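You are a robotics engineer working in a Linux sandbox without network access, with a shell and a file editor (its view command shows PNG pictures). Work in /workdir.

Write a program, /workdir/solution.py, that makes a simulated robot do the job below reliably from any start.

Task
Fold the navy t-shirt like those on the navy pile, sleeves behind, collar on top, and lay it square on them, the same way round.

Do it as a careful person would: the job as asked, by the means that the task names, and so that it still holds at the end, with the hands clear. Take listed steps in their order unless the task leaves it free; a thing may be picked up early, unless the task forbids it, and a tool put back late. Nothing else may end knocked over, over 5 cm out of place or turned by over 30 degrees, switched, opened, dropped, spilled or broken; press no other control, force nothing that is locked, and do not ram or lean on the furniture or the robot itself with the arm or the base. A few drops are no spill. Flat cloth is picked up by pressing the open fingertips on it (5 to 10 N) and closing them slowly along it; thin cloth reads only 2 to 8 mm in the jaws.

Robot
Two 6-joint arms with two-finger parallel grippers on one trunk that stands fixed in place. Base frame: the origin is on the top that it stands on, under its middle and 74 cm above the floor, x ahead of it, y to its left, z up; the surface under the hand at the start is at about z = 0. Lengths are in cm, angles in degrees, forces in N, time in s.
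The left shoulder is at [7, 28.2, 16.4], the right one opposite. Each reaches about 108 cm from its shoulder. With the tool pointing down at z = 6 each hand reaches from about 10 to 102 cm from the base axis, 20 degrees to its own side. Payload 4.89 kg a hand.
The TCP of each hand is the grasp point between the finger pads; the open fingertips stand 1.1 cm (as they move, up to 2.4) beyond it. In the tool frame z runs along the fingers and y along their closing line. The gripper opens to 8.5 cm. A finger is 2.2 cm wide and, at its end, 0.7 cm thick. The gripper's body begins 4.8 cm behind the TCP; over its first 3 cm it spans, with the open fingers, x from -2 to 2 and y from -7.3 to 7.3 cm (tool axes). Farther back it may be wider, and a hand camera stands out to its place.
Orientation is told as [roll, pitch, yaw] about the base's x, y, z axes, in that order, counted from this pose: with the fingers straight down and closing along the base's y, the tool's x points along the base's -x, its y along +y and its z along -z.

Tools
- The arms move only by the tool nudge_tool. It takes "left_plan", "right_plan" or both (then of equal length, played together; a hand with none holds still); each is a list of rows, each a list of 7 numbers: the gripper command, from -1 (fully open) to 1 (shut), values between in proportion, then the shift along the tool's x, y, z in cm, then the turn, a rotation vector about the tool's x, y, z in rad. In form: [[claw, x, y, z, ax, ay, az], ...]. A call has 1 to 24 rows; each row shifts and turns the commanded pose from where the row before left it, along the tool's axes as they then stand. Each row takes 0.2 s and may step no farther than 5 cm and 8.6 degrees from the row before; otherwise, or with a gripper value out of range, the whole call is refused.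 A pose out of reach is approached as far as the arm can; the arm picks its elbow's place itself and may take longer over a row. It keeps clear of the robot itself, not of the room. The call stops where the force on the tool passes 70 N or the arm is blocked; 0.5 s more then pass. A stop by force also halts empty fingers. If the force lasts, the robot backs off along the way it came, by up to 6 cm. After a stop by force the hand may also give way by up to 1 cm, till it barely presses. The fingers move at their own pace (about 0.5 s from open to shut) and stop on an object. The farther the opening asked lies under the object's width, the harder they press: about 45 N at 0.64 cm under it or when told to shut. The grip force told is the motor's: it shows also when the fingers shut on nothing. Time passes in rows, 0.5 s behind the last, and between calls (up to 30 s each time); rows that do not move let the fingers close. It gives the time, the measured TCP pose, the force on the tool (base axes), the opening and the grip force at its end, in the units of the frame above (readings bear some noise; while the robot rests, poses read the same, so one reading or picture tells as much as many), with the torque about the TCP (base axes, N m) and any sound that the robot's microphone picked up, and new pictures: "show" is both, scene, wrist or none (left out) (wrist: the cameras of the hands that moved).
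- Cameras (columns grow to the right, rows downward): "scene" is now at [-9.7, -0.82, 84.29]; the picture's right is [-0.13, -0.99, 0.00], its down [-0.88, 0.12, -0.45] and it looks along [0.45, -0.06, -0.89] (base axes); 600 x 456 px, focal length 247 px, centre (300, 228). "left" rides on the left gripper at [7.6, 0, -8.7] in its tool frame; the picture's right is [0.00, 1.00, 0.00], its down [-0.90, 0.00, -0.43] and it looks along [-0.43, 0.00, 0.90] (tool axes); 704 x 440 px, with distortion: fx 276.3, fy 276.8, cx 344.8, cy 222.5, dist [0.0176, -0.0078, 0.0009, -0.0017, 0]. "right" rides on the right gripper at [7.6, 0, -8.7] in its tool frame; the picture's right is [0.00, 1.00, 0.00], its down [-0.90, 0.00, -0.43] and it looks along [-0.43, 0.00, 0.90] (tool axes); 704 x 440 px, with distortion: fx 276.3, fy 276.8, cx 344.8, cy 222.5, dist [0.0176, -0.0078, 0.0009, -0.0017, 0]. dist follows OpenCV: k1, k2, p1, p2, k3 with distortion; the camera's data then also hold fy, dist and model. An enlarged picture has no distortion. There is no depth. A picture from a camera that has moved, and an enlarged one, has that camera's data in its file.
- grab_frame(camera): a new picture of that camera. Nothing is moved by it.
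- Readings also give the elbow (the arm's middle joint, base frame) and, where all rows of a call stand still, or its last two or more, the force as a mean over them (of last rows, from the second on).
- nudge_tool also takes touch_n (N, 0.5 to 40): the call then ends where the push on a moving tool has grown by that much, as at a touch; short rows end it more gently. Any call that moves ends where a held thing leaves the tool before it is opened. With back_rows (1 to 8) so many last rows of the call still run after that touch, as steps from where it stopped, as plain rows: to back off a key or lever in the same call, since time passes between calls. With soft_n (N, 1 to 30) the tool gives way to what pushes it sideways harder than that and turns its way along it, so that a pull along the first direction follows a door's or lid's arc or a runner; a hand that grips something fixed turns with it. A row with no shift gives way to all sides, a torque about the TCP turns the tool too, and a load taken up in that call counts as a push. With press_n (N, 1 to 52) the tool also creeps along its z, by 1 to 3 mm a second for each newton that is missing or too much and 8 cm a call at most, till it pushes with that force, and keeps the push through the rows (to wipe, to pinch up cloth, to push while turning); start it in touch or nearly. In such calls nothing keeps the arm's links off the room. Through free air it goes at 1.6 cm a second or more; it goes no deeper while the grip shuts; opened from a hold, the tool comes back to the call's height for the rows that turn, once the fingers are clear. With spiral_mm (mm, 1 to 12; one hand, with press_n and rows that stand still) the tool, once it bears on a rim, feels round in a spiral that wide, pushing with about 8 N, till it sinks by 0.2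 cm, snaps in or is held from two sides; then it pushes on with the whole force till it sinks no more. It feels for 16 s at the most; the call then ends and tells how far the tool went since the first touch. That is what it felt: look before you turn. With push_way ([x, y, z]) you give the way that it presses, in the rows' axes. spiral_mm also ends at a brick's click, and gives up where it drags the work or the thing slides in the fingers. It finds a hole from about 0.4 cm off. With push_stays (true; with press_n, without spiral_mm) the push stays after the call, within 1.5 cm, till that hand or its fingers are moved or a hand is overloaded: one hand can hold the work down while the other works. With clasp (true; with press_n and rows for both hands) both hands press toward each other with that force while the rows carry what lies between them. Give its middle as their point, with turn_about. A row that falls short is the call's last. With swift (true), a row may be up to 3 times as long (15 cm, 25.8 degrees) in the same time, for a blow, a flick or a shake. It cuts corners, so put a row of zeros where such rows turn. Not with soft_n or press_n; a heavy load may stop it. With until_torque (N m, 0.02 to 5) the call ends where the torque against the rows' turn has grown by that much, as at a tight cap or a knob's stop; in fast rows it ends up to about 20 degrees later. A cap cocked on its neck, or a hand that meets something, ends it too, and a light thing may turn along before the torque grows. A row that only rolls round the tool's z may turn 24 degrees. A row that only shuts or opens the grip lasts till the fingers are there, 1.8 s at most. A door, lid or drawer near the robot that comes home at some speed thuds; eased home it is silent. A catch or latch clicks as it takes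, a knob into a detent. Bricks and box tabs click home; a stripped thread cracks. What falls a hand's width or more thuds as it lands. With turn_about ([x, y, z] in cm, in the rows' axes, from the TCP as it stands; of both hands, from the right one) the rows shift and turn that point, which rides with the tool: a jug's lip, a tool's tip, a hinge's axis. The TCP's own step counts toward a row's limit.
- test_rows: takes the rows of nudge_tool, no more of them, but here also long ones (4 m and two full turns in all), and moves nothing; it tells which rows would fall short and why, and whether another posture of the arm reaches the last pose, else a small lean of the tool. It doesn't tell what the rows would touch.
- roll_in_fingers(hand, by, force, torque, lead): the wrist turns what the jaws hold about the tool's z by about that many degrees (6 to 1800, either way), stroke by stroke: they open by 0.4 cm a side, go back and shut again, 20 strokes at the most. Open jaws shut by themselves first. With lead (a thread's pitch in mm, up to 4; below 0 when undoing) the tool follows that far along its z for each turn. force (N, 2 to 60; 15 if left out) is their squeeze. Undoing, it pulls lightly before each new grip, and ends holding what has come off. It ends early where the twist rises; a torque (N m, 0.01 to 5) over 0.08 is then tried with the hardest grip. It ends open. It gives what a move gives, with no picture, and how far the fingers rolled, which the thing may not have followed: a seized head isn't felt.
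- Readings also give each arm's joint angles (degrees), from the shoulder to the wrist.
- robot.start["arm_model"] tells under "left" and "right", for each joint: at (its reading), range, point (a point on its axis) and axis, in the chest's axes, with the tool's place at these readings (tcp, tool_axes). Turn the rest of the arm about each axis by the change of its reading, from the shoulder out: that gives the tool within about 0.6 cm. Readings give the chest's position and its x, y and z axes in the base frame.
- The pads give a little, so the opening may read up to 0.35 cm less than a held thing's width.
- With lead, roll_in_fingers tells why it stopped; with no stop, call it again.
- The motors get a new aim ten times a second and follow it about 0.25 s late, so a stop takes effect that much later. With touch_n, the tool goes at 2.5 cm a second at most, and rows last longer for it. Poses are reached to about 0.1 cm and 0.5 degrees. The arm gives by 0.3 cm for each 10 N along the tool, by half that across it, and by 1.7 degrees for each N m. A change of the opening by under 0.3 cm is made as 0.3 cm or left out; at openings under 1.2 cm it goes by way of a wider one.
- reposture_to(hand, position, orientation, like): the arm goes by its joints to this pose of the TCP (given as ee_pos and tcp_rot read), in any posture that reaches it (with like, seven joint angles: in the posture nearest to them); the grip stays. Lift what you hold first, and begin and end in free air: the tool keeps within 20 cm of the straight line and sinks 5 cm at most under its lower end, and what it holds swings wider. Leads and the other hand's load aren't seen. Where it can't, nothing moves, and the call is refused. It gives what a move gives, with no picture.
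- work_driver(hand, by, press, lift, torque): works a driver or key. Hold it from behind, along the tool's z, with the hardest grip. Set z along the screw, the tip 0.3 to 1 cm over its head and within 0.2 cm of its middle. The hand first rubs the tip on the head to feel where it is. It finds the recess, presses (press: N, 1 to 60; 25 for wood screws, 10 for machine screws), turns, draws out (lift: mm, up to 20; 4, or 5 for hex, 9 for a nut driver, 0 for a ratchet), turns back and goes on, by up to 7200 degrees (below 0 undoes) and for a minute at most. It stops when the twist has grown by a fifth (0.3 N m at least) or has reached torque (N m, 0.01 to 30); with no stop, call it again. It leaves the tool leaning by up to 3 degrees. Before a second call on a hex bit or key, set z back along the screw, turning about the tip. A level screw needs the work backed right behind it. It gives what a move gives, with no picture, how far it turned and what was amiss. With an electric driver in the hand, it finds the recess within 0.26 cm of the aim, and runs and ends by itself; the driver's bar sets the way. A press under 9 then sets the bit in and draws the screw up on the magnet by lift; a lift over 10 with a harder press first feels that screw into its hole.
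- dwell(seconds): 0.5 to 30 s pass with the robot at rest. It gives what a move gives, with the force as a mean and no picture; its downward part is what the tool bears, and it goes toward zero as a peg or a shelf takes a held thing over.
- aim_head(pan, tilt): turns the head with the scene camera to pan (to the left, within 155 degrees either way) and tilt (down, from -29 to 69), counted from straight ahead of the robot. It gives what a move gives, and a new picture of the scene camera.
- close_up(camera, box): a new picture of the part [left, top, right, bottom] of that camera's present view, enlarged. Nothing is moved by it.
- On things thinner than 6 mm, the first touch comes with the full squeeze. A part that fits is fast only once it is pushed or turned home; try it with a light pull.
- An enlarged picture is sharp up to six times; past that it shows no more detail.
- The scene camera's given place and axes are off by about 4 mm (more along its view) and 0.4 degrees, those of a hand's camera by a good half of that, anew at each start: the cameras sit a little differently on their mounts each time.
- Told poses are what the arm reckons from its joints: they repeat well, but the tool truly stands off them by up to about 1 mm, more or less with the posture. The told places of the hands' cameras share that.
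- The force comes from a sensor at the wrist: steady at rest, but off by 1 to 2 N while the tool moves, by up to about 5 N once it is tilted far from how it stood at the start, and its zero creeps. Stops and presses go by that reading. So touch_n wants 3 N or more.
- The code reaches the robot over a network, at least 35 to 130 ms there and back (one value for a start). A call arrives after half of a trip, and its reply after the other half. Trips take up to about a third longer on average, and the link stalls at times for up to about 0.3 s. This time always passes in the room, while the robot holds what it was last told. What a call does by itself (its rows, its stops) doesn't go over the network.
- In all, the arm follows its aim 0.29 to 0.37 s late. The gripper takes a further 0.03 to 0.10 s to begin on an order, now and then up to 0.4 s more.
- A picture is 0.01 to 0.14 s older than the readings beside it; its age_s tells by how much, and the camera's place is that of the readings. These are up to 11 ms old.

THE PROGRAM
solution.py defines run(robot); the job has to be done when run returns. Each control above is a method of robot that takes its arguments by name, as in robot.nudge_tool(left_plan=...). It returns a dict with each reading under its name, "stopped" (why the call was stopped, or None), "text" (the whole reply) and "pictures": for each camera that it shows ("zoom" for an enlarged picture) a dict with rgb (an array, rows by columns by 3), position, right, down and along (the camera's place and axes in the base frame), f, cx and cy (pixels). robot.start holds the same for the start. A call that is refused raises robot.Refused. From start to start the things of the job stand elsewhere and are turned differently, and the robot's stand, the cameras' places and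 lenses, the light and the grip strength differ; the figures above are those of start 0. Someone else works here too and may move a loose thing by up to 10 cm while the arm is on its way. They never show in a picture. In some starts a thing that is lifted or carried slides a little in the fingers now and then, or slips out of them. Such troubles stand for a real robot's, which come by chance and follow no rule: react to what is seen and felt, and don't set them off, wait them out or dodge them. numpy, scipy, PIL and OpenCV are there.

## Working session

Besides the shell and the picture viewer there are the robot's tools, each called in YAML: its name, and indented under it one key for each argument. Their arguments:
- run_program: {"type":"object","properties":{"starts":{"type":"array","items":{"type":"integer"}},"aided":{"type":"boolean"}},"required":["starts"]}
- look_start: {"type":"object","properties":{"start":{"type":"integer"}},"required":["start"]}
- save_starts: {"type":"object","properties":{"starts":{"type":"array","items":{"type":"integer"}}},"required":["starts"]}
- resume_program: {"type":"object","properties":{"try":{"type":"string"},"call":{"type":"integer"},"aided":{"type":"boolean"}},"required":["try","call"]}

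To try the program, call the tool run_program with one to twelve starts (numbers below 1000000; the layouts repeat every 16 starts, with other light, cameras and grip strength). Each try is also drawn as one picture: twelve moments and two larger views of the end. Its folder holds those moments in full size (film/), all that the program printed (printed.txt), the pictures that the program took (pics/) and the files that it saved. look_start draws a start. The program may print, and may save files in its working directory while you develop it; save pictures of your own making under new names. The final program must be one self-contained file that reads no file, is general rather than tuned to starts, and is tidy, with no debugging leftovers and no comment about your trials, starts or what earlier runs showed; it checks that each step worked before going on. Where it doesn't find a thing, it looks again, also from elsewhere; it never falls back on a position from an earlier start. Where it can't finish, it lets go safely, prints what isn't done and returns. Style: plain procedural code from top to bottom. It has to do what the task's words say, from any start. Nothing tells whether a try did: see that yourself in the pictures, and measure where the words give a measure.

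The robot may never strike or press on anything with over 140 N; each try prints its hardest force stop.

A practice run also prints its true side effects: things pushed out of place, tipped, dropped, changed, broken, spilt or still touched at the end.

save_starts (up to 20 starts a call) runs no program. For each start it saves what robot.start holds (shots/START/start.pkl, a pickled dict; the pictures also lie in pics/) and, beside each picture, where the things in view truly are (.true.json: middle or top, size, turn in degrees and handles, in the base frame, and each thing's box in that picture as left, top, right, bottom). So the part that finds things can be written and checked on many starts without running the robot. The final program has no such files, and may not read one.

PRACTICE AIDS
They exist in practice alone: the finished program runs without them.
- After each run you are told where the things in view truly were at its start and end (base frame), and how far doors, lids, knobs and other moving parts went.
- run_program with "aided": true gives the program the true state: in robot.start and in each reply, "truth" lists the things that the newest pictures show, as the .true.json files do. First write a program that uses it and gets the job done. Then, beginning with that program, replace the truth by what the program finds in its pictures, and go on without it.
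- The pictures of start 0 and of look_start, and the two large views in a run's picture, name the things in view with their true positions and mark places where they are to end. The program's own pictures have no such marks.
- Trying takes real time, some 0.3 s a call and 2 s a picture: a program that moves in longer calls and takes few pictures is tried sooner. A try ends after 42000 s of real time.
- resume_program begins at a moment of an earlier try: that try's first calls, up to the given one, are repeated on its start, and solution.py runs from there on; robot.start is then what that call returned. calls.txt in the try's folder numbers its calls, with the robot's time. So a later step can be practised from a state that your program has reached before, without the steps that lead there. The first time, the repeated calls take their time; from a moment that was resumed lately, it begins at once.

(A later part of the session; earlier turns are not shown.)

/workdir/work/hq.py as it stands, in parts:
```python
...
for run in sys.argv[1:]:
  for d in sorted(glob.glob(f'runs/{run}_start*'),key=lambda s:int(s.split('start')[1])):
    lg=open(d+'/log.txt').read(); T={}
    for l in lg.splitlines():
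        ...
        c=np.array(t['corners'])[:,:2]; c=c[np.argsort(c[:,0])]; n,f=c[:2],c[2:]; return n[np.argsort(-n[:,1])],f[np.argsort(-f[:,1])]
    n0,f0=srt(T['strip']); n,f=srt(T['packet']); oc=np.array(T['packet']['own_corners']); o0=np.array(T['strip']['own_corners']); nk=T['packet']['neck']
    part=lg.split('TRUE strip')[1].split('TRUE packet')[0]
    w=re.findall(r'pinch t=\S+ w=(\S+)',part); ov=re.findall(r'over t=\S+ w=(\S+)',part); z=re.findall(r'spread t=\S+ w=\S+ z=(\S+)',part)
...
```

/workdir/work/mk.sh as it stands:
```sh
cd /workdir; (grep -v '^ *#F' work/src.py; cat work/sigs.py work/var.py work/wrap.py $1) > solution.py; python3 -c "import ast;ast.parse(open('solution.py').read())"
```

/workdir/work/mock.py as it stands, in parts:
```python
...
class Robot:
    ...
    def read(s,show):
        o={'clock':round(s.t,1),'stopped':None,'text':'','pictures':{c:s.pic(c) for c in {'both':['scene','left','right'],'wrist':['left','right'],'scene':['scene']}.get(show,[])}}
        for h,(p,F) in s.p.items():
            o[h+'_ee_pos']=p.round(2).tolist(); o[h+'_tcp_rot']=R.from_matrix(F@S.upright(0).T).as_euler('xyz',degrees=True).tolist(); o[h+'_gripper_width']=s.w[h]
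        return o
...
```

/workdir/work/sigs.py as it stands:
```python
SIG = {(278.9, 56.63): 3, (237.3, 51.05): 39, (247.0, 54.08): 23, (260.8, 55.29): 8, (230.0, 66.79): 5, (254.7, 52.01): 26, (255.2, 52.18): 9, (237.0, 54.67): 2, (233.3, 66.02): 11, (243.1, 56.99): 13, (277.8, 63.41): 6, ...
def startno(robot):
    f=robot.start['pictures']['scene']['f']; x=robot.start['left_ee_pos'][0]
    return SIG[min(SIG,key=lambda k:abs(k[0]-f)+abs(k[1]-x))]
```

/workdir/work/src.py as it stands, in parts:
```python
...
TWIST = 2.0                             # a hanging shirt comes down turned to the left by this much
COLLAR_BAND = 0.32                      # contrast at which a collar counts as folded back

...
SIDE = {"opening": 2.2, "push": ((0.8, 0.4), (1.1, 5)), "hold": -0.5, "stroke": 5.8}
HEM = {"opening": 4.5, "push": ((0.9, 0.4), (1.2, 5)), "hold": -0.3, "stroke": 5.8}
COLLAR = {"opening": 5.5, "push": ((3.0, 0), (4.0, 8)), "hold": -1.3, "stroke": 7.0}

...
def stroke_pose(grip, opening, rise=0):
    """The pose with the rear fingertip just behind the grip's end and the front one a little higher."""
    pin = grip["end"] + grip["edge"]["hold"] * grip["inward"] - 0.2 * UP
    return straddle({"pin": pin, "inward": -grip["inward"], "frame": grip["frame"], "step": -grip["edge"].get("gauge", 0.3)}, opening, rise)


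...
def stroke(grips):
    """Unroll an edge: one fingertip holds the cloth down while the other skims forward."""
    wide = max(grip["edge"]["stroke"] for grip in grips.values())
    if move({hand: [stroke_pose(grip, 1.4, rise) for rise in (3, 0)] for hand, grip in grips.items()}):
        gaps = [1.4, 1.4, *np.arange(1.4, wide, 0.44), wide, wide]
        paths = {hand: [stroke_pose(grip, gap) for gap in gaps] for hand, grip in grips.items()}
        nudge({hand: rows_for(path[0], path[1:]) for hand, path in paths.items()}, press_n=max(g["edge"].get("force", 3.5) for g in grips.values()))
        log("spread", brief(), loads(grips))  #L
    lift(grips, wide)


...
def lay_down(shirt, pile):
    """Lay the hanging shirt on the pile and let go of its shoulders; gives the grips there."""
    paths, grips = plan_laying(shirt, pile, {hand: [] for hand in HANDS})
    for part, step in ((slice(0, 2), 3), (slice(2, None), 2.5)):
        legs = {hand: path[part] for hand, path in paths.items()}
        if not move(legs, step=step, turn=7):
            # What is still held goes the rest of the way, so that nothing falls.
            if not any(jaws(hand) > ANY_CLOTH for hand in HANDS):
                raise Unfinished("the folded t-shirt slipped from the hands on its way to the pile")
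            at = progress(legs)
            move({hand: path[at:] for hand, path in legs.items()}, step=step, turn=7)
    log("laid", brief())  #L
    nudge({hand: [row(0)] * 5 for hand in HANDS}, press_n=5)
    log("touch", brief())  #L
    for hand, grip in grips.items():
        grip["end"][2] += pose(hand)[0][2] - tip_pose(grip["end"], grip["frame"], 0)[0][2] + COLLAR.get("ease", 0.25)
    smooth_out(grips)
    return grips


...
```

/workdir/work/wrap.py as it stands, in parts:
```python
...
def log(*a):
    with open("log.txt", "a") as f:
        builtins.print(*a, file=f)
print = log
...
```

View /workdir/work/v.png

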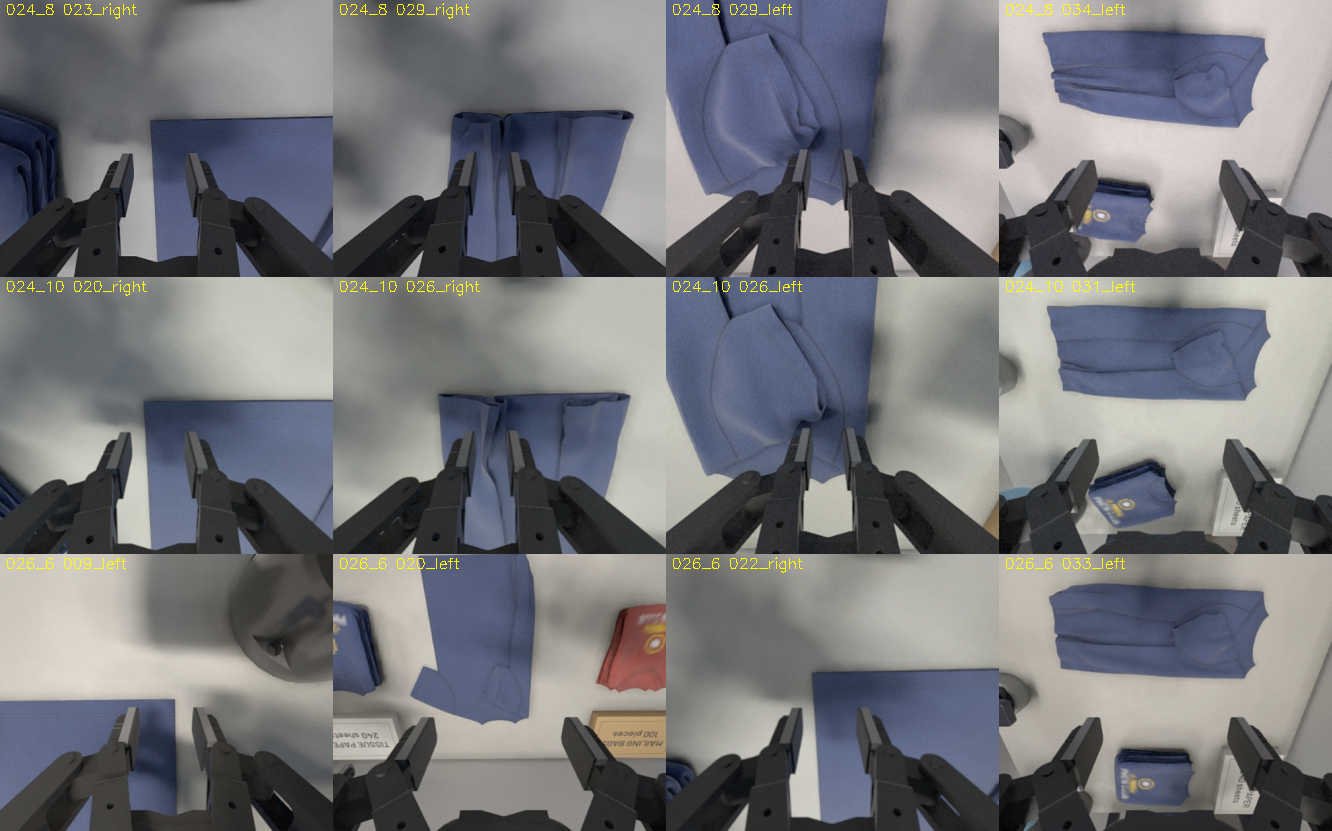

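```bash
cd /workdir && cat > work/sq.py <<'EOF'
"sq.py runs: side fold depth error and length lost in the hem flaps; hem fold length lost"
import sys,re,ast,glob
import numpy as np
for run in sys.argv[1:]:
  A=[]
  for d in sorted(glob.glob(f'runs/{run}_start*'),key=lambda s:int(s.split('start')[1])):
    lg=open(d+'/log.txt').read(); T={}
    for l in lg.splitlines():
        if l.startswith('TRUE'): T[l.split()[1]]=ast.literal_eval(l[l.index('{'):])
    if 'packet' not in T: continue
    t=T['strip']; c=np.array(t['corners'])[:,:2]; c=c[np.argsort(c[:,0])][:2]; c=c[np.argsort(-c[:,1])]; o=np.array(t['own_corners'])
    fl=[np.array(x.split(),float) for x in re.findall(r'flaps \[(.*?)\]',lg.split('TRUE strip')[0])]
    e=[f for f in fl if f[1]<3]
    w=c[0,1]-c[1,1]; lost=33.3-w-(c[0,1]-o[1,1])-(o[0,1]-c[1,1])
    p=T['packet']; pc=np.array(p['corners']); pc=pc[np.argsort(pc[:,0])][:2]; po=np.array(p['own_corners']); fx=pc[:,0].mean()
    hl=43.4-(p['neck'][0]-fx)-(po[:2,0].mean()-fx)
    sl=np.degrees(np.arctan2(*(lambda q:(q[1,0]-q[0,0],q[0,1]-q[1,1]))(pc[np.argsort(-pc[:,1])])))
    row=[e[0][0],e[-1][0],e[0][1],e[-1][1],lost,o[1,2],o[0,2],hl,sl,p['top_z']]; A.append(row)
    if len(sys.argv)==2: print(d.split('start')[1].rjust(3),'hem err %4.1f %4.1f cuff err %4.1f %4.1f lost %4.1f z %.1f %.1f | hem lost %4.1f slant %4.1f top %.1f'%tuple(row),lg.splitlines()[0][-20:])
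  print(run,'mean',np.mean(A,0).round(1),'sd',np.std(A,0).round(1))
EOF
python3 work/sq.py 021 022 023 024 025 026; python3 work/sq.py 026
```

```text
021 mean [-0.5 -0.5 -1.2 -0.8  3.8  1.6  1.5  2.6  3.3  3.5] sd [0.4 0.5 0.4 0.4 0.8 0.3 0.2 0.3 2.4 0.2]
022 mean [-0.8 -0.5 -1.  -1.2  4.2  1.7  2.1  2.9  1.7  3.7] sd [0.3 0.6 0.5 0.3 0.7 0.2 0.4 0.3 3.2 0.5]
023 mean [-0.6 -0.2 -1.2 -0.8  3.3  1.5  1.5  2.4  1.9  3.5] sd [0.4 0.4 0.4 0.4 0.5 0.2 0.2 0.5 1.4 0.4]
024 mean [-0.5 -0.8 -1.1 -0.8  4.1  1.6  1.7  2.8  2.1  3.5] sd [0.2 1.6 0.3 0.2 1.8 0.2 0.3 0.5 3.8 0.2]
025 mean [-0.7 -0.8 -1.  -0.9  3.7  1.6  1.5  2.8  3.6  3.8] sd [0.4 0.5 0.3 0.4 1.  0.1 0.3 0.3 3.  0.5]
026 mean [-0.7 -0.6 -1.  -0.8  3.9  1.5  1.5  2.8  2.1  3.6] sd [0.8 1.2 0.3 0.4 2.1 0.2 0.2 0.5 2.4 0.4]
  1 hem err -0.4 -0.3 cuff err -0.7 -1.3 lost  3.1 z 1.8 1.7 | hem lost  2.0 slant  2.3 top 3.7 : 7.0, 'ease': 1.0}}
  3 hem err -0.5 -0.3 cuff err -0.7 -0.5 lost  1.6 z 1.6 1.4 | hem lost  2.7 slant -1.5 top 3.6 : 8, 'gauge': 0.45}}
  4 hem err -0.3  0.6 cuff err -0.8 -0.6 lost  3.6 z 1.8 1.1 | hem lost  2.5 slant  0.0 top 3.6 : 7.0, 'ease': 1.0}}
  5 hem err -0.4 -1.0 cuff err -0.7 -0.9 lost  4.9 z 1.5 1.1 | hem lost  3.6 slant  2.9 top 3.8 5 {}
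  6 hem err -3.1 -4.2 cuff err -0.9 -1.2 lost 10.1 z 1.6 1.8 | hem lost  3.8 slant  8.1 top 4.4 : 8, 'gauge': 0.45}}
  7 hem err -0.8 -0.8 cuff err -1.6 -0.2 lost  3.7 z 1.3 1.5 | hem lost  2.4 slant  2.1 top 3.4 : 8, 'gauge': 0.45}}
 10 hem err -0.4  0.1 cuff err -0.9 -0.9 lost  3.2 z 1.2 1.8 | hem lost  2.8 slant  1.8 top 3.1 : 8, 'gauge': 0.45}}
 11 hem err -0.8 -0.4 cuff err -1.5 -1.0 lost  4.5 z 1.2 1.6 | hem lost  2.9 slant  0.6 top 3.1 11 {}
 12 hem err  0.2 -0.4 cuff err -0.6 -0.2 lost  4.8 z 1.3 1.5 | hem lost  3.3 slant  3.2 top 4.2 : 7.0, 'ease': 1.0}}
 13 hem err -1.0  0.4 cuff err -1.5 -0.6 lost  1.5 z 1.6 1.3 | hem lost  2.3 slant  0.3 top 3.3 : 8, 'gauge': 0.45}}
 15 hem err -0.1 -0.2 cuff err -0.9 -0.6 lost  3.0 z 1.7 1.7 | hem lost  2.6 slant  4.9 top 3.3 : 8, 'gauge': 0.45}}
 29 hem err -0.5 -0.8 cuff err -1.2 -1.2 lost  3.0 z 1.4 1.3 | hem lost  2.8 slant  0.6 top 3.6 29 {}
026 mean [-0.7 -0.6 -1.  -0.8  3.9  1.5  1.5  2.8  2.1  3.6] sd [0.8 1.2 0.3 0.4 2.1 0.2 0.2 0.5 2.4 0.4]
```

```bash
cd /workdir && python3 - <<'EOF'
s=open('work/src.py').read()
s=s.replace('''COLLAR = {"opening": 5.5, "push": ((3.0, 0), (4.0, 8)), "hold": -1.3, "stroke": 7.0}''','''COLLAR = {"opening": 5.5, "push": ((0.8, 0.4), (1.1, 8)), "hold": -1.6, "stroke": 7.2}''')
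s=s.replace('get("gauge", 0.3)','get("gauge", 0.45)').replace('get("force", 3.5)','get("force", 7)').replace('get("ease", 0.25)','get("ease", 1.0)')
s=s.replace('COLLAR_BAND = 0.32 ','COLLAR_BAND = 0.45 ')
open('work/src.py','w').write(s)
EOF
cat > work/var.py <<'EOF'
B = dict(SIDE=dict(SIDE, hold=-1.2, stroke=6.5), HEM=dict(HEM, hold=-1.0, stroke=6.5))
VARIANTS = {n: B for n in (5, 6, 8, 16, 2, 12)}
EOF
sh work/mk.sh && python3 work/mock.py 100
```

```text
108.19999999999999 52 6
0.944
height 5.0 print 8.5 [-3.1 -0.1  0. ]
Not done: the t-shirt does not lie chest up on the pile
```

```bash
cd /workdir; ls runs; cat work/var.py; cat work/wrap.py; cat work/mk.sh work/fin.sh
```

```text
002_start0
003_start1
004_start1
004_start3
004_start6
006_start0
006_start10
006_start13
006_start16
006_start18
006_start2
006_start23
006_start26
006_start29
006_start32
006_start34
006_start7
007_start0
007_start10
007_start13
007_start16
007_start18
007_start2
007_start7
008_start10
008_start13
008_start14
008_start16
008_start23
008_start4
008_start5
008_start8
009_start0
009_start10
009_start13
009_start16
009_start18
009_start2
009_start23
009_start26
009_start32
009_start34
009_start39
009_start7
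010_start11
010_start12
010_start14
010_start2
010_start3
010_start4
010_start5
010_start8
011_start12
011_start14
011_start3
012_start0
012_start1
012_start11
012_start12
012_start14
012_start2
012_start3
012_start4
012_start5
012_start6
012_start8
012_start9
013_start0
013_start1
013_start11
013_start12
013_start14
013_start2
013_start3
013_start4
013_start5
013_start6
013_start8
013_start9
014_start0
014_start1
014_start11
014_start12
014_start14
014_start2
014_start3
014_start4
014_start5
014_start6
014_start8
014_start9
015_start6
016_start0
016_start10
016_start12
016_start13
016_start14
016_start15
016_start3
016_start4
016_start5
016_start7
016_start8
016_start9
017_start8
018_start8
019_start0
019_start1
019_start10
019_start12
019_start14
019_start2
019_start3
019_start4
019_start5
019_start7
019_start8
019_start9
020_start0
020_start1
020_start10
020_start11
020_start13
020_start14
020_start15
020_start4
020_start5
020_start6
020_start7
020_start8
021_start0
021_start1
021_start10
021_start11
021_start13
021_start15
021_start3
021_start4
021_start5
021_start6
021_start7
021_start8
022_start0
022_start1
022_start10
022_start11
022_start12
022_start13
022_start14
022_start2
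022_start4
022_start5
022_start7
022_start9
023_start0
023_start11
023_start12
023_start13
023_start14
023_start2
023_start3
023_start5
023_start6
023_start7
023_start8
023_start9
024_start0
024_start1
024_start10
024_start13
024_start14
024_start15
024_start2
024_start3
024_start4
024_start5
024_start6
024_start8
025_start1
025_start11
025_start12
025_start14
025_start16
025_start18
025_start26
025_start29
025_start3
025_start5
025_start7
025_start9
026_start1
026_start10
026_start11
026_start12
026_start13
026_start15
026_start29
026_start3
026_start4
026_start5
026_start6
026_start7
B = dict(SIDE=dict(SIDE, hold=-1.2, stroke=6.5), HEM=dict(HEM, hold=-1.0, stroke=6.5))
VARIANTS = {n: B for n in (5, 6, 8, 16, 2, 12)}

import builtins
BACK, DRIFT, PAT = -0.4, (0.9, -0.4), 0
def log(*a):
    with open("log.txt", "a") as f:
        builtins.print(*a, file=f)
print = log
def brief():
    r = state["reading"]
    return f"t={r['clock']} w={r['left_gripper_width']},{r['right_gripper_width']} z={r['left_ee_pos'][2]},{r['right_ee_pos'][2]} {r['stopped'] or ''}"
def truth(tag):
    for t in state["reading"].get("truth", []):
        if t["name"] == "navy t-shirt":
            log("TRUE", tag, {k: t[k] for k in ("centre", "corners", "own_corners", "neck", "top_z")})
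def peek(tag):
    state["robot"].grab_frame(camera="left"); r = state["robot"].grab_frame(camera="right")
    for t in r.get("truth", []):
        if t["name"] == "navy t-shirt":
            log("TRUE", tag, {k: t[k] for k in ("centre", "corners", "own_corners", "neck", "top_z")})
def loads(grips):
    r = state["reading"]
    return [(round(r[h + "_wrist_force"][2], 1), round(float(np.dot(r[h + "_wrist_force"], g["inward"])), 1), round(float(np.dot(r[h + "_torque"], np.cross(UP, g["inward"]))), 2)) for h, g in grips.items() if h + "_torque" in r]
def extra(pile):
    if not PAT: return
    on, ac = unit(pile["heading"]), unit(pile["heading"] + 90)
    for pitch in (0, 20, 35):
        legs = {h: [tip_pose(pile["middle"] - 8.3 * on + s * 6.8 * ac + (pile["height"] + z) * UP,
                             about(ac, pitch) @ about(on, -15) @ upright(pile["heading"] - 90 * s), 2.0) for z in (14, 4.5, 1)] for h, s in HANDS.items()}
        if feasible(legs): break
    else: return log("no pat")
    for h in ("right", "left"): move({h: legs[h][:1]})
    move({h: l[1:2] for h, l in legs.items()})
    nudge({h: [row(2.0)] * 14 for h in HANDS}, press_n=8)
    log("pat", pitch, brief()); lift(HANDS, 2.0)
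    picture_from("right", {"left": (pile["middle"] + [14, 34, 26], upright(-90), OPEN), "right": pile_view(pile["middle"], 5)})
    truth("patted")
_run = run
def run(robot):
    try: no = startno(robot)
    except Exception: no = None
    globals().update(VARIANTS.get(no, {})); log(no, VARIANTS.get(no, {}))
    _run(robot)
cd /workdir; (grep -v '^ *#F' work/src.py; cat work/sigs.py work/var.py work/wrap.py $1) > solution.py; python3 -c "import ast;ast.parse(open('solution.py').read())"
cd /workdir; grep -v '  #L$' work/src.py | sed 's/^\( *\)#F/\1/' > ${1:-solution.py}; python3 -m py_compile ${1:-solution.py}; rm -rf __pycache__
```

```bash
cd /workdir; cat -n work/src.py | sed -n 1,480p
```

```text
     1	"""Fold the spread navy t-shirt like those on the navy pile and lay it square on them.
     2	
     3	The shirt lies chest down with its hem toward the robot. Both sides are folded in with their sleeves, and the hem is
     4	folded up to the shoulders. The packet is turned round on the table, taken by shoulders and hem together, and laid
     5	down on the pile from its fold to its collar, which brings the chest on top.
     6	
     7	Lengths are in cm, angles in degrees, forces in N. A heading is a direction on the table, counted from x toward y.
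     8	A pose is (position, tool frame, opening). A line is the outline of a thing, as points on the table. A grip is a dict:
     9	    pin     where the inner fingertip is set on the cloth
    10	    inward  the direction from the edge into the cloth, in which the edge is then carried
    11	    frame   the tool frame
    12	    step    how much lower the cloth lies under the outer fingertip
    13	    via     a point in free air on the way to the pin
    14	    end     where the pinched point is to come to lie
    15	    edge    how it is let go there
    16	"""
    17	import cv2
    18	import numpy as np
    19	from scipy.spatial import cKDTree
    20	from scipy.spatial.transform import Rotation
    21	
    22	HANDS = {"left": 1, "right": -1}
    23	UP = np.array([0.0, 0.0, 1.0])
    24	OPEN = 8.5                              # the gripper's full opening
    25	TIP = 2.35                              # nearly shut fingertips stand this far beyond the TCP
    26	CAMERA = np.array([7.6, 0.0, -8.7])     # hand camera in the tool frame
    27	CELL = 0.15                             # cm per pixel of a top view
    28	TRIES = 3                               # attempts at each step
    29	
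    30	SLACK = 2.0                             # a side that stands out by less than this counts as folded in
    31	SIDE_PIN = 2.8                          # pin from the edge of a side
    32	HEM_PIN = 2.6                           # pin from the hem
    33	HEM_INSET = 1.8                         # pin from the side, at the hem
    34	HEM_SHORT = 3.9                         # the hem is laid this far short of the collar's points
    35	PACKET_PIN = 7.0                        # pin from the collar's points, so that it stands on the folded-up hem
    36	SHOULDER_PIN = 1.6                      # the outer fingertip from the collar's points
    37	HEM_STEP = 0.7                          # the folded-up hem lies this much higher than the shoulders
    38	ANY_CLOTH = 0.13                        # least opening of jaws that hold cloth
    39	ALL_LAYERS = 0.58                       # least opening of jaws that hold both shoulder and hem
    40	TWIST = 2.0                             # a hanging shirt comes down turned to the left by this much
    41	COLLAR_BAND = 0.45                      # contrast at which a collar counts as folded back
    42	
    43	# How an edge is let go: the opening that frees it, the (run, rise) of the fingertips as they tip it over and leave it,
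    44	# the holding fingertip's place from the grip's end, and the opening at the end of the stroke that flattens it.
    45	SIDE = {"opening": 2.2, "push": ((0.8, 0.4), (1.1, 5)), "hold": -0.5, "stroke": 5.8}
    46	HEM = {"opening": 4.5, "push": ((0.9, 0.4), (1.2, 5)), "hold": -0.3, "stroke": 5.8}
    47	COLLAR = {"opening": 5.5, "push": ((0.8, 0.4), (1.1, 8)), "hold": -1.6, "stroke": 7.2}
    48	
    49	state = {"robot": None, "reading": None}
    50	
    51	
    52	class Unfinished(Exception):
    53	    """The job cannot be carried on; the text says what is wrong."""
    54	
    55	
    56	# ---------------------------------------------------------------- geometry
    57	
    58	def unit(heading):
    59	    return np.array([np.cos(np.radians(heading)), np.sin(np.radians(heading)), 0.0])
    60	
    61	
    62	def about(axis, degrees):
    63	    return Rotation.from_rotvec(np.asarray(axis, float) * np.radians(degrees)).as_matrix()
    64	
    65	
    66	def upright(heading):
    67	    """The tool frame that points straight down and closes across a heading, with its camera looking along it."""
    68	    return about(UP, heading) @ np.diag([-1.0, 1.0, -1.0])
    69	
    70	
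    71	def turn_between(frame, other):
    72	    """The rotation vector, in a frame's own axes, that turns it into another."""
    73	    return Rotation.from_matrix(frame.T @ other).as_rotvec()
    74	
    75	
    76	def area(line):
    77	    return cv2.contourArea(line[:, :2].astype(np.float32))
    78	
    79	
    80	def centroid(line):
    81	    m = cv2.moments(line[:, :2].astype(np.float32))
    82	    return np.array([m["m10"] / m["m00"], m["m01"] / m["m00"], 0.0])
    83	
    84	
    85	def extreme(line, direction):
    86	    """The corner of an outline that lies farthest in a direction."""
    87	    score = line @ direction / np.linalg.norm(direction)
    88	    return line[score > score.max() - 0.1].mean(axis=0)
    89	
    90	
    91	def rectangle(line, heading):
    92	    """Middle, heading (the one nearest to that given), length and width of the box round an outline."""
    93	    (x, y), _, angle = cv2.minAreaRect(line[:, :2].astype(np.float32))
    94	    heading += (angle - heading + 45) % 90 - 45
    95	    return np.array([x, y, 0.0]), heading, np.ptp(line @ unit(heading)), np.ptp(line @ unit(heading + 90))
    96	
    97	
    98	def gap_to(pile, point):
    99	    """How far a point on the table lies from the pile."""
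   100	    offset = point - pile["middle"]
   101	    return np.hypot(max(abs(offset @ unit(pile["heading"])) - pile["length"] / 2, 0),
   102	                    max(abs(offset @ unit(pile["heading"] + 90)) - pile["width"] / 2, 0))
   103	
   104	
   105	# ------------------------------------------------------------------ motion
   106	
   107	def pose(hand):
   108	    """A hand's position and tool frame as last read."""
   109	    reading = state["reading"]
   110	    turn = Rotation.from_euler("xyz", reading[hand + "_tcp_rot"], degrees=True).as_matrix()
   111	    return np.array(reading[hand + "_ee_pos"], float), turn @ upright(0)
   112	
   113	
   114	def jaws(hand):
   115	    return state["reading"][hand + "_gripper_width"]
   116	
   117	
   118	def row(opening, shift=(0, 0, 0), turn=(0, 0, 0)):
   119	    return [float(value) for value in (np.clip(1 - 2 * opening / OPEN, -1, 1), *shift, *turn)]
   120	
   121	
   122	def rows_for(start, path):
   123	    """Rows that lead from one pose through a list of poses."""
   124	    return [row(opening, frame.T @ (goal - position), turn_between(frame, goal_frame))
   125	            for (position, frame, *_), (goal, goal_frame, opening) in zip([start] + path, path)]
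   126	
   127	
   128	def nudge(plans, **options):
   129	    """Play rows for one hand or both; tells whether they ran to their end."""
   130	    state["reading"] = state["robot"].nudge_tool(**{hand + "_plan": rows for hand, rows in plans.items()}, **options)
   131	    if state["reading"]["stopped"]: log("   stopped:", state["reading"]["stopped"])  #L
   132	    return not state["reading"]["stopped"]
   133	
   134	
   135	def feasible(paths):
   136	    """Whether the arms can pass through these poses together."""
   137	    plans = {hand + "_plan": rows_for(pose(hand), path) for hand, path in paths.items()}
   138	    try:
   139	        return "every row" in state["robot"].test_rows(**plans)["text"]
   140	    except state["robot"].Refused:
   141	        return False
   142	
   143	
   144	def move(legs, step=4.5, turn=8.3, show="none", **options):
   145	    """Take the hands together along straight legs, each ending at a pose; tells whether they came to the last."""
   146	    paths = {hand: [pose(hand)] for hand in legs}
   147	    for goals in zip(*legs.values()):
   148	        strides = [(path, *path[-1][:2], goal[0] - path[-1][0], turn_between(path[-1][1], goal[1]), goal[2])
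   149	                   for path, goal in zip(paths.values(), goals)]
   150	        count = 1 + int(max(max(np.linalg.norm(shift) / step, np.degrees(np.linalg.norm(swing)) / turn)
   151	                            for _, _, _, shift, swing, _ in strides))
   152	        for path, position, frame, shift, swing, opening in strides:
   153	            path += [(position + shift * part, frame @ Rotation.from_rotvec(swing * part).as_matrix(), opening)
   154	                     for part in np.arange(1, count + 1) / count]
   155	    total = max(len(path) for path in paths.values()) - 1
   156	    size = int(np.ceil(total / np.ceil(total / 24)))
   157	    for i in range(1, total + 1, size):
   158	        plans = {hand: rows_for(pose(hand), path[i:i + size]) for hand, path in paths.items()}
   159	        if not nudge(plans, show=show if i + size > total else "none", **options):
   160	            return False
   161	    return True
   162	
   163	
   164	def progress(paths):
   165	    """The index of the pose that the hands have come to on their paths."""
   166	    misses = [[np.linalg.norm(position - pose(hand)[0]) for position, _, _ in path] for hand, path in paths.items()]
   167	    return int(np.argmin(np.sum(misses, axis=0)))
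   168	
   169	
   170	def lift(hands, opening):
   171	    """Raise the hands straight up till no cloth can cling to them."""
   172	    goals = {hand: [(pose(hand)[0] + 10 * UP, pose(hand)[1], opening)] for hand in hands}
   173	    if not move(goals):
   174	        move(goals)
   175	
   176	
   177	def roll(hand, degrees, pace, wait=0, **options):
   178	    """Turn an open hand to the left about the upright, after some rows at rest."""
   179	    count = int(np.ceil(abs(degrees) / pace))
   180	    nudge({hand: [row(OPEN)] * wait + [row(OPEN, turn=(0, 0, -np.radians(degrees) / count))] * count}, **options)
   181	
   182	
   183	# ------------------------------------------------------------------ vision
   184	
   185	def grid(centre, reach, z, heading=0):
   186	    """The points of a square round a centre at height z; rows run along the heading, columns to its left."""
   187	    steps = np.arange(-reach, reach, CELL)
   188	    return np.r_[centre[:2], z] + steps[:, None, None] * unit(heading) + steps[None, :, None] * unit(heading + 90)
   189	
   190	
   191	def top_view(picture, z, centre, reach, heading=0):
   192	    """A picture as seen from above, on the grid round a centre."""
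   193	    rays = grid(centre, reach, z, heading) - picture["position"]
   194	    depth = np.maximum(rays @ picture["along"], 1e-3)
   195	    a, b = rays @ picture["right"] / depth, rays @ picture["down"] / depth
   196	    r2 = np.minimum(a * a + b * b, 4)
   197	    k1, k2, p1, p2, k3 = picture.get("dist", np.zeros(5))
   198	    gain = 1 + k1 * r2 + k2 * r2 ** 2 + k3 * r2 ** 3
   199	    a, b = a * gain + 2 * p1 * a * b + p2 * (r2 + 2 * a * a), b * gain + p1 * (r2 + 2 * b * b) + 2 * p2 * a * b
   200	    columns = np.clip(picture["cx"] + picture["f"] * a - 0.5, -9, 9999)
   201	    rows = np.clip(picture["cy"] + picture.get("fy", picture["f"]) * b - 0.5, -9, 9999)
   202	    rgb = cv2.GaussianBlur(np.asarray(picture["rgb"], np.float32), (0, 0), 0.7)
   203	    return cv2.remap(rgb, columns.astype(np.float32), rows.astype(np.float32), cv2.INTER_LINEAR)
   204	
   205	
   206	def navy_pixels(view):
   207	    """The navy pixels of a top view; the colour cast is taken from the bare table."""
   208	    light = view.sum(axis=2)
   209	    if not light.any():
   210	        return np.zeros(light.shape, np.uint8)
   211	    table = np.median(view[light >= np.percentile(light[light > 0], 65)], axis=0)
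   212	    r, g, b = np.moveaxis(view / table + 0.03, 2, 0)
   213	    mask = ((b > 1.38 * r) & (b > 1.28 * g) & (g < 1.33 * r) & (b < 2.4 * r)).astype(np.uint8)
   214	    return cv2.morphologyEx(mask, cv2.MORPH_OPEN, np.ones((3, 3), np.uint8))
   215	
   216	
   217	def navy_mask(view, thinnest):
   218	    """The navy patches of a top view, filled in, as far as they are at least so wide."""
   219	    mask = cv2.morphologyEx(navy_pixels(view), cv2.MORPH_CLOSE, np.ones((5, 5), np.uint8))
   220	    cv2.drawContours(mask, cv2.findContours(mask, cv2.RETR_EXTERNAL, cv2.CHAIN_APPROX_SIMPLE)[0], -1, 1, cv2.FILLED)
   221	    size = int(thinnest / CELL) | 1
   222	    return cv2.morphologyEx(mask, cv2.MORPH_OPEN, cv2.getStructuringElement(cv2.MORPH_ELLIPSE, (size, size)))
   223	
   224	
   225	def outlines(mask, centre, reach):
   226	    """The outlines of a mask's patches, the largest first."""
   227	    contours = cv2.findContours(mask, cv2.RETR_EXTERNAL, cv2.CHAIN_APPROX_NONE)[0]
   228	    found = [np.c_[c[:, 0, ::-1] * CELL + centre[:2] - reach, np.zeros(len(c))] for c in contours]
   229	    return sorted((line for line in found if area(line) > 40), key=area, reverse=True)
   230	
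   231	
   232	def navy_things(picture, z):
   233	    """The outlines of the navy things on the table in front of the robot, the largest first."""
   234	    centre, reach = np.array([40.0, 0.0, 0.0]), 66
   235	    mask = navy_mask(top_view(picture, z, centre, reach), 2)
   236	    mask[:int((reach - 32) / CELL)] = mask[int((reach + 34) / CELL):] = 0
   237	    return [line for line in outlines(mask, centre, reach) if area(line) > 80]
   238	
   239	
   240	def outline_near(picture, z, spot, thinnest, reach=42):
   241	    """The outline of the navy patch at a spot, or None."""
   242	    def distance(line):
   243	        return np.linalg.norm((centroid(line) - spot)[:2])
   244	
   245	    found = outlines(navy_mask(top_view(picture, z, spot, reach), thinnest), spot, reach)
   246	    return min((line for line in found if distance(line) < 18), key=lambda line: distance(line) / area(line),
   247	               default=None)
   248	
   249	
   250	def around(hand, spot, reach=24):
   251	    """The table round a spot in a hand's latest picture: its points, which are navy and which are bare."""
   252	    view = top_view(state["reading"]["pictures"][hand], 0.5, spot, reach)
   253	    light = view.sum(axis=2)
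   254	    navy = navy_pixels(view) > 0
   255	    return grid(spot, reach, 0), navy, ~navy & (light > 0.6 * np.percentile(light[light > 0], 85))
   256	
   257	
   258	def height_of_print(pictures, spot):
   259	    """The height at which two pictures of a printed shirt agree best."""
   260	    def misfit(z):
   261	        a, b = (top_view(picture, z, spot, 7).sum(axis=2).ravel() for picture in pictures)
   262	        return -np.corrcoef(a, b)[0, 1]
   263	
   264	    z = min(np.arange(0, 16, 0.5), key=misfit)
   265	    return min(np.arange(z - 0.5, z + 0.5, 0.1), key=misfit)
   266	
   267	
   268	def collar_folded_back(pictures, z, pile):
   269	    """Whether the top shirt's collar is folded back: it then shows as a light band between two shadows."""
   270	    neck, contrast = pile["middle"] + (pile["length"] / 2 - 5.5) * unit(pile["heading"]), 0
   271	    for picture in pictures:
   272	        light = cv2.blur(top_view(picture, z, neck, 2.85, pile["heading"]).sum(axis=2), (5, 1))
   273	        band = cv2.morphologyEx(light, cv2.MORPH_TOPHAT, np.ones((15, 1), np.uint8), borderType=cv2.BORDER_REPLICATE)
   274	        contrast += np.median(band.max(axis=0)) / np.median(light)
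   275	    log("collar", round(float(contrast), 2))  #L
   276	    return contrast > COLLAR_BAND
   277	
   278	
   279	# ------------------------------------------------------------ shirt shapes
   280	
   281	def mirror_axis(line):
   282	    """The heading from hem to collar of a spread shirt."""
   283	    points = (line - centroid(line))[::4]
   284	
   285	    def misfit(heading):
   286	        across = unit(heading + 90)
   287	        return cKDTree(points).query(points - 2 * np.outer(points @ across, across))[0].mean()
   288	
   289	    heading = min(np.arange(-90, 90, 3.0), key=misfit)
   290	    heading = min(np.arange(heading - 3, heading + 3, 0.25), key=misfit)
   291	    cuff = extreme(points, unit(heading + 90))
   292	    return heading if cuff @ unit(heading) > 0 else heading - np.copysign(180, heading)
   293	
   294	
   295	def side_corners(line, heading, side):
   296	    """The hem's corner and the cuff's upper corner on one side of the shirt."""
   297	    along, outward = unit(heading), side * unit(heading + 90)
   298	    return extreme(line, outward - along), extreme(line, outward + 0.3 * along)
   299	
   300	
   301	def spans(line, heading):
   302	    """The shirt's width at the hem and at the cuffs."""
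   303	    return np.subtract(side_corners(line, heading, 1), side_corners(line, heading, -1)) @ unit(heading + 90)
   304	
   305	
   306	def folded_shape(line):
   307	    """Middle, heading of the collar, length and width of a folded shirt; the collar's end is the hollow one."""
   308	    middle, heading, length, width = rectangle(line, 0)
   309	    if width > length:
   310	        heading, length, width = heading + 90, width, length
   311	    along, across = (line - middle) @ unit(heading), (line - middle) @ unit(heading + 90)
   312	    ends = [np.mean(way * along[(way * along > 0) & (abs(across) < 0.42 * width)]) for way in (1, -1)]
   313	    if ends[0] > ends[1]:
   314	        heading -= np.copysign(180, heading)
   315	    log("shape", middle.round(1), round(heading, 1), round(length, 1), round(width, 1), np.round(ends, 2), round(area(line) / length / width, 3))  #L
   316	    return {"middle": middle, "heading": heading, "length": length, "width": width}
   317	
   318	
   319	def packet_shape(line):
   320	    """A folded shirt's shape, with the place of its collar and where each hand takes a shoulder beside it."""
   321	    shirt = folded_shape(line)
   322	    along, across = unit(shirt["heading"]), unit(shirt["heading"] + 90)
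   323	    offsets = (line - shirt["middle"]) @ across
   324	    points = [extreme(line[abs(offsets - side * shirt["width"] / 4) < shirt["width"] / 5], along) for side in (1, -1)]
   325	    neck = points[0] - points[1]
   326	    fold = ((line - shirt["middle"]) @ along < 0) & (abs(offsets) < 0.35 * shirt["width"])
   327	    slopes = neck @ along / (neck @ across), np.polyfit(offsets[fold], line[fold] @ along, 1)[0]
   328	    log("neck", np.round([(p - shirt["middle"]) @ across for p in points], 1), *(-np.degrees(np.arctan(slopes))).round(1))  #L
   329	    shirt["heading"] -= np.clip(np.degrees(np.arctan(slopes)).mean(), -6, 6)
   330	    collar = np.mean(points, axis=0) - shirt["middle"]
   331	    shirt["collar"] = collar @ unit(shirt["heading"])
   332	    shirt["centre"] = np.clip(-collar @ unit(shirt["heading"] + 90), -1, 1)
   333	    half = np.clip(np.linalg.norm(neck) / 2 + 1.4, 0.3 * shirt["width"], 0.42 * shirt["width"])
   334	    shirt["shoulders"] = {hand: shirt["centre"] + side * half for hand, side in HANDS.items()}
   335	    return shirt
   336	
   337	
   338	# ----------------------------------------------------------------- looking
   339	
   340	def view_pose(target, distance, heading=0, pitch=0):
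   341	    """The pose from which a hand's camera sees a spot clear of its open fingers."""
   342	    frame = about(unit(90), pitch) @ upright(heading)
   343	    ray = frame @ about(unit(90), -16) @ UP
   344	    return target - distance * ray - frame @ CAMERA, frame, OPEN
   345	
   346	
   347	def pile_view(spot, z, aside=0):
   348	    """The pose from which the right hand's camera sees the pile's top."""
   349	    return view_pose(spot + z * UP + aside * unit(90), 34, 0, 18)
   350	
   351	
   352	def picture_from(hand, poses):
   353	    """Take the hands to these poses, let them come to rest and give the picture of one hand's camera."""
   354	    legs = {name: [goal, goal] for name, goal in poses.items()}
   355	    if not (move(legs, show="wrist") or move(legs, show="wrist")):
   356	        raise Unfinished("an arm is held up on its way to look")
   357	    return state["reading"]["pictures"][hand]
   358	
   359	
   360	def look(spot, distance, heading, z):
   361	    """The shirt's outline from the left hand's camera; it looks again, from higher up, till it is well in view."""
   362	    for farther in (0, 3, 6):
   363	        aside = (np.array([50.0, spot[1] - 30, 26.0]), upright(-heading), OPEN)
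   364	        picture = picture_from("left", {"left": view_pose(spot, distance + farther, heading), "right": aside})
   365	        line = outline_near(picture, z, spot, 0.3)
   366	        if line is not None:
   367	            spot, offset = centroid(line), np.linalg.norm(centroid(line) - spot)
   368	            if offset < 0.17 * distance:
   369	                return line
   370	    raise Unfinished("the navy t-shirt was lost from sight")
   371	
   372	
   373	def see_pile(spot, z):
   374	    """The pile's outline and picture from the right hand's camera, or None; it looks again from higher up."""
   375	    for rise in (0, 6, 12):
   376	        picture = picture_from("right", {"right": pile_view(spot, z + rise)})
   377	        line = outline_near(picture, z, spot, 1.3)
   378	        if line is not None:
   379	            spot, offset = centroid(line), np.linalg.norm(centroid(line) - spot)
   380	            if offset < 5 and 250 < area(line) < 700:
   381	                return line, picture
   382	    return None, None
   383	
   384	
   385	def measure_pile(spot, left_pose):
   386	    """The pile's shape and height and the area and place of the print on it, from two pictures; or None."""
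   387	    aside = picture_from("right", {"left": left_pose, "right": pile_view(spot, 5, 12)})
   388	    line = outline_near(aside, 5, spot, 1.3)
   389	    line, above = see_pile(spot if line is None else centroid(line), 5)
   390	    if line is None:
   391	        return None
   392	    spot = centroid(line)
   393	    z = height_of_print((aside, above), spot)
   394	    line = outline_near(above, z - 1, spot, 1.3)
   395	    if line is None:
   396	        return None
   397	    pile = folded_shape(line)
   398	    light = top_view(above, z, spot, 7).sum(axis=2)
   399	    printed = grid(spot, 7, 0)[light > 1.5 * np.median(light)]
   400	    pile.update(pictures=(aside, above), outline=line, height=z, print=len(printed) * CELL ** 2,
   401	                emblem=printed.mean(axis=0) - pile["middle"] if len(printed) else np.zeros(3))
   402	    log("height", round(z, 2), "print", round(pile["print"], 1), pile["emblem"].round(1))  #L
   403	    return pile
   404	
   405	
   406	def pile_in_scene(pile):
   407	    """Middle, heading, length and width of the pile as the scene camera sees it, or None."""
   408	    picture = state["robot"].grab_frame(camera="scene")["pictures"]["scene"]
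   409	    for line in navy_things(picture, pile["height"] - 1):
   410	        middle, heading, length, width = rectangle(line, pile["heading"])
   411	        log("scene pile", middle.round(1), round(heading, 1), round(length, 1), round(width, 1))  #L
   412	        if np.linalg.norm(middle - pile["middle"]) < 14 and same_size(pile, length, width):
   413	            return middle, heading, length, width
   414	    return None
   415	
   416	
   417	def same_size(pile, length, width):
   418	    """Whether an outline of this size can be that of a shirt folded like those on the pile."""
   419	    return abs(length - pile["length"]) < 4 and abs(width - pile["width"]) < 4
   420	
   421	
   422	def still_there(grips, line, pile):
   423	    """Whether the cloth under the hovering hands lies as its outline says."""
   424	    polygon = line[:, :2].astype(np.float32)
   425	    for hand, grip in grips.items():
   426	        points, navy, bare = around(hand, grip["pin"])
   427	        near = np.linalg.norm((points - grip["pin"])[..., :2], axis=2) < 6
   428	        depth = np.array([cv2.pointPolygonTest(polygon, (x, y), True) for x, y, _ in points[near]])
   429	        missing = bare[near] & (depth > 1.3)
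   430	        extra = navy[near] & (abs(depth + 2.2) < 0.8) & (gap_to(pile, grip["pin"]) > 14)
   431	        log("wrong", hand, round(np.sum(missing | extra) * CELL ** 2, 1))  #L
   432	        if np.sum(missing | extra) * CELL ** 2 > 6:
   433	            return False
   434	    return True
   435	
   436	
   437	def left_behind(grips):
   438	    """Whether a layer of cloth has stayed on the table behind the rising hands."""
   439	    for hand, grip in grips.items():
   440	        points, navy, _ = around(hand, grip["pin"])
   441	        offset = points - pose(hand)[0]
   442	        beside, behind = abs(offset @ np.cross(grip["inward"], UP)), -offset @ grip["inward"]
   443	        log("behind", hand, [round(float(np.sum(navy & (beside < 7) & (behind > k) & (behind < 12))) * CELL ** 2, 1) for k in (2, 3, 4, 5, 6, 7)])  #L
   444	        if np.sum(navy & (beside < 7) & (behind > 5) & (behind < 12)) * CELL ** 2 > 1.5:
   445	            return True
   446	    return False
   447	
   448	
   449	# ---------------------------------------------------------- handling cloth
   450	
   451	def tip_pose(tip, frame, opening):
   452	    """The pose that puts the lowest corner of the fingertips level with a point."""
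   453	    return tip + 1.1 * abs(frame[2, 0]) * UP - TIP * frame[:, 2], frame, opening
   454	
   455	
   456	def straddle(grip, opening, rise=0):
   457	    """The pose with the inner fingertip on the grip's pin and the outer one lower by the cloth's step."""
   458	    tilt = min(np.degrees(np.arcsin(np.clip(grip["step"] / (opening + 0.7), -1, 1))), 25)
   459	    turn = about(np.cross(grip["inward"], UP), tilt)
   460	    return tip_pose(grip["pin"] - turn @ grip["inward"] * opening / 2 + rise * UP, turn @ grip["frame"], opening)
   461	
   462	
   463	def pinch(grips, opening, force, least):
   464	    """Press the open fingertips on the cloth and close them on the pins; tells whether each hand holds enough."""
   465	    if not move({hand: [straddle(grip, opening)] for hand, grip in grips.items()}):
   466	        return False
   467	    plans = {}
   468	    for hand, grip in grips.items():
   469	        parts = (1, 1, 0.8, 0.6, 0.45, 0.3, 0.2, 0.12, 0.05, 0.05) if grip["step"] else (1, 1, 0.75, 0.5, 0.25, 0, 0)
   470	        path = [straddle(grip, opening * part) for part in parts]
   471	        plans[hand] = rows_for(path[0], [(position, frame, gap if gap > 1.2 else 0) for position, frame, gap in path])
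   472	    nudge(plans, press_n=force)
   473	    log("pinch", brief())  #L
   474	    return all(jaws(hand) > least for hand in grips)
   475	
   476	
   477	def unpinch(grips, opening):
   478	    """Open the fingers where they pinched, so that the cloth lies as before, and raise them."""
   479	    move({hand: [straddle(grip, opening * part, 0.1) for part in (0.35, 0.7, 1)] for hand, grip in grips.items()})
   480	    lift(grips, opening)
```

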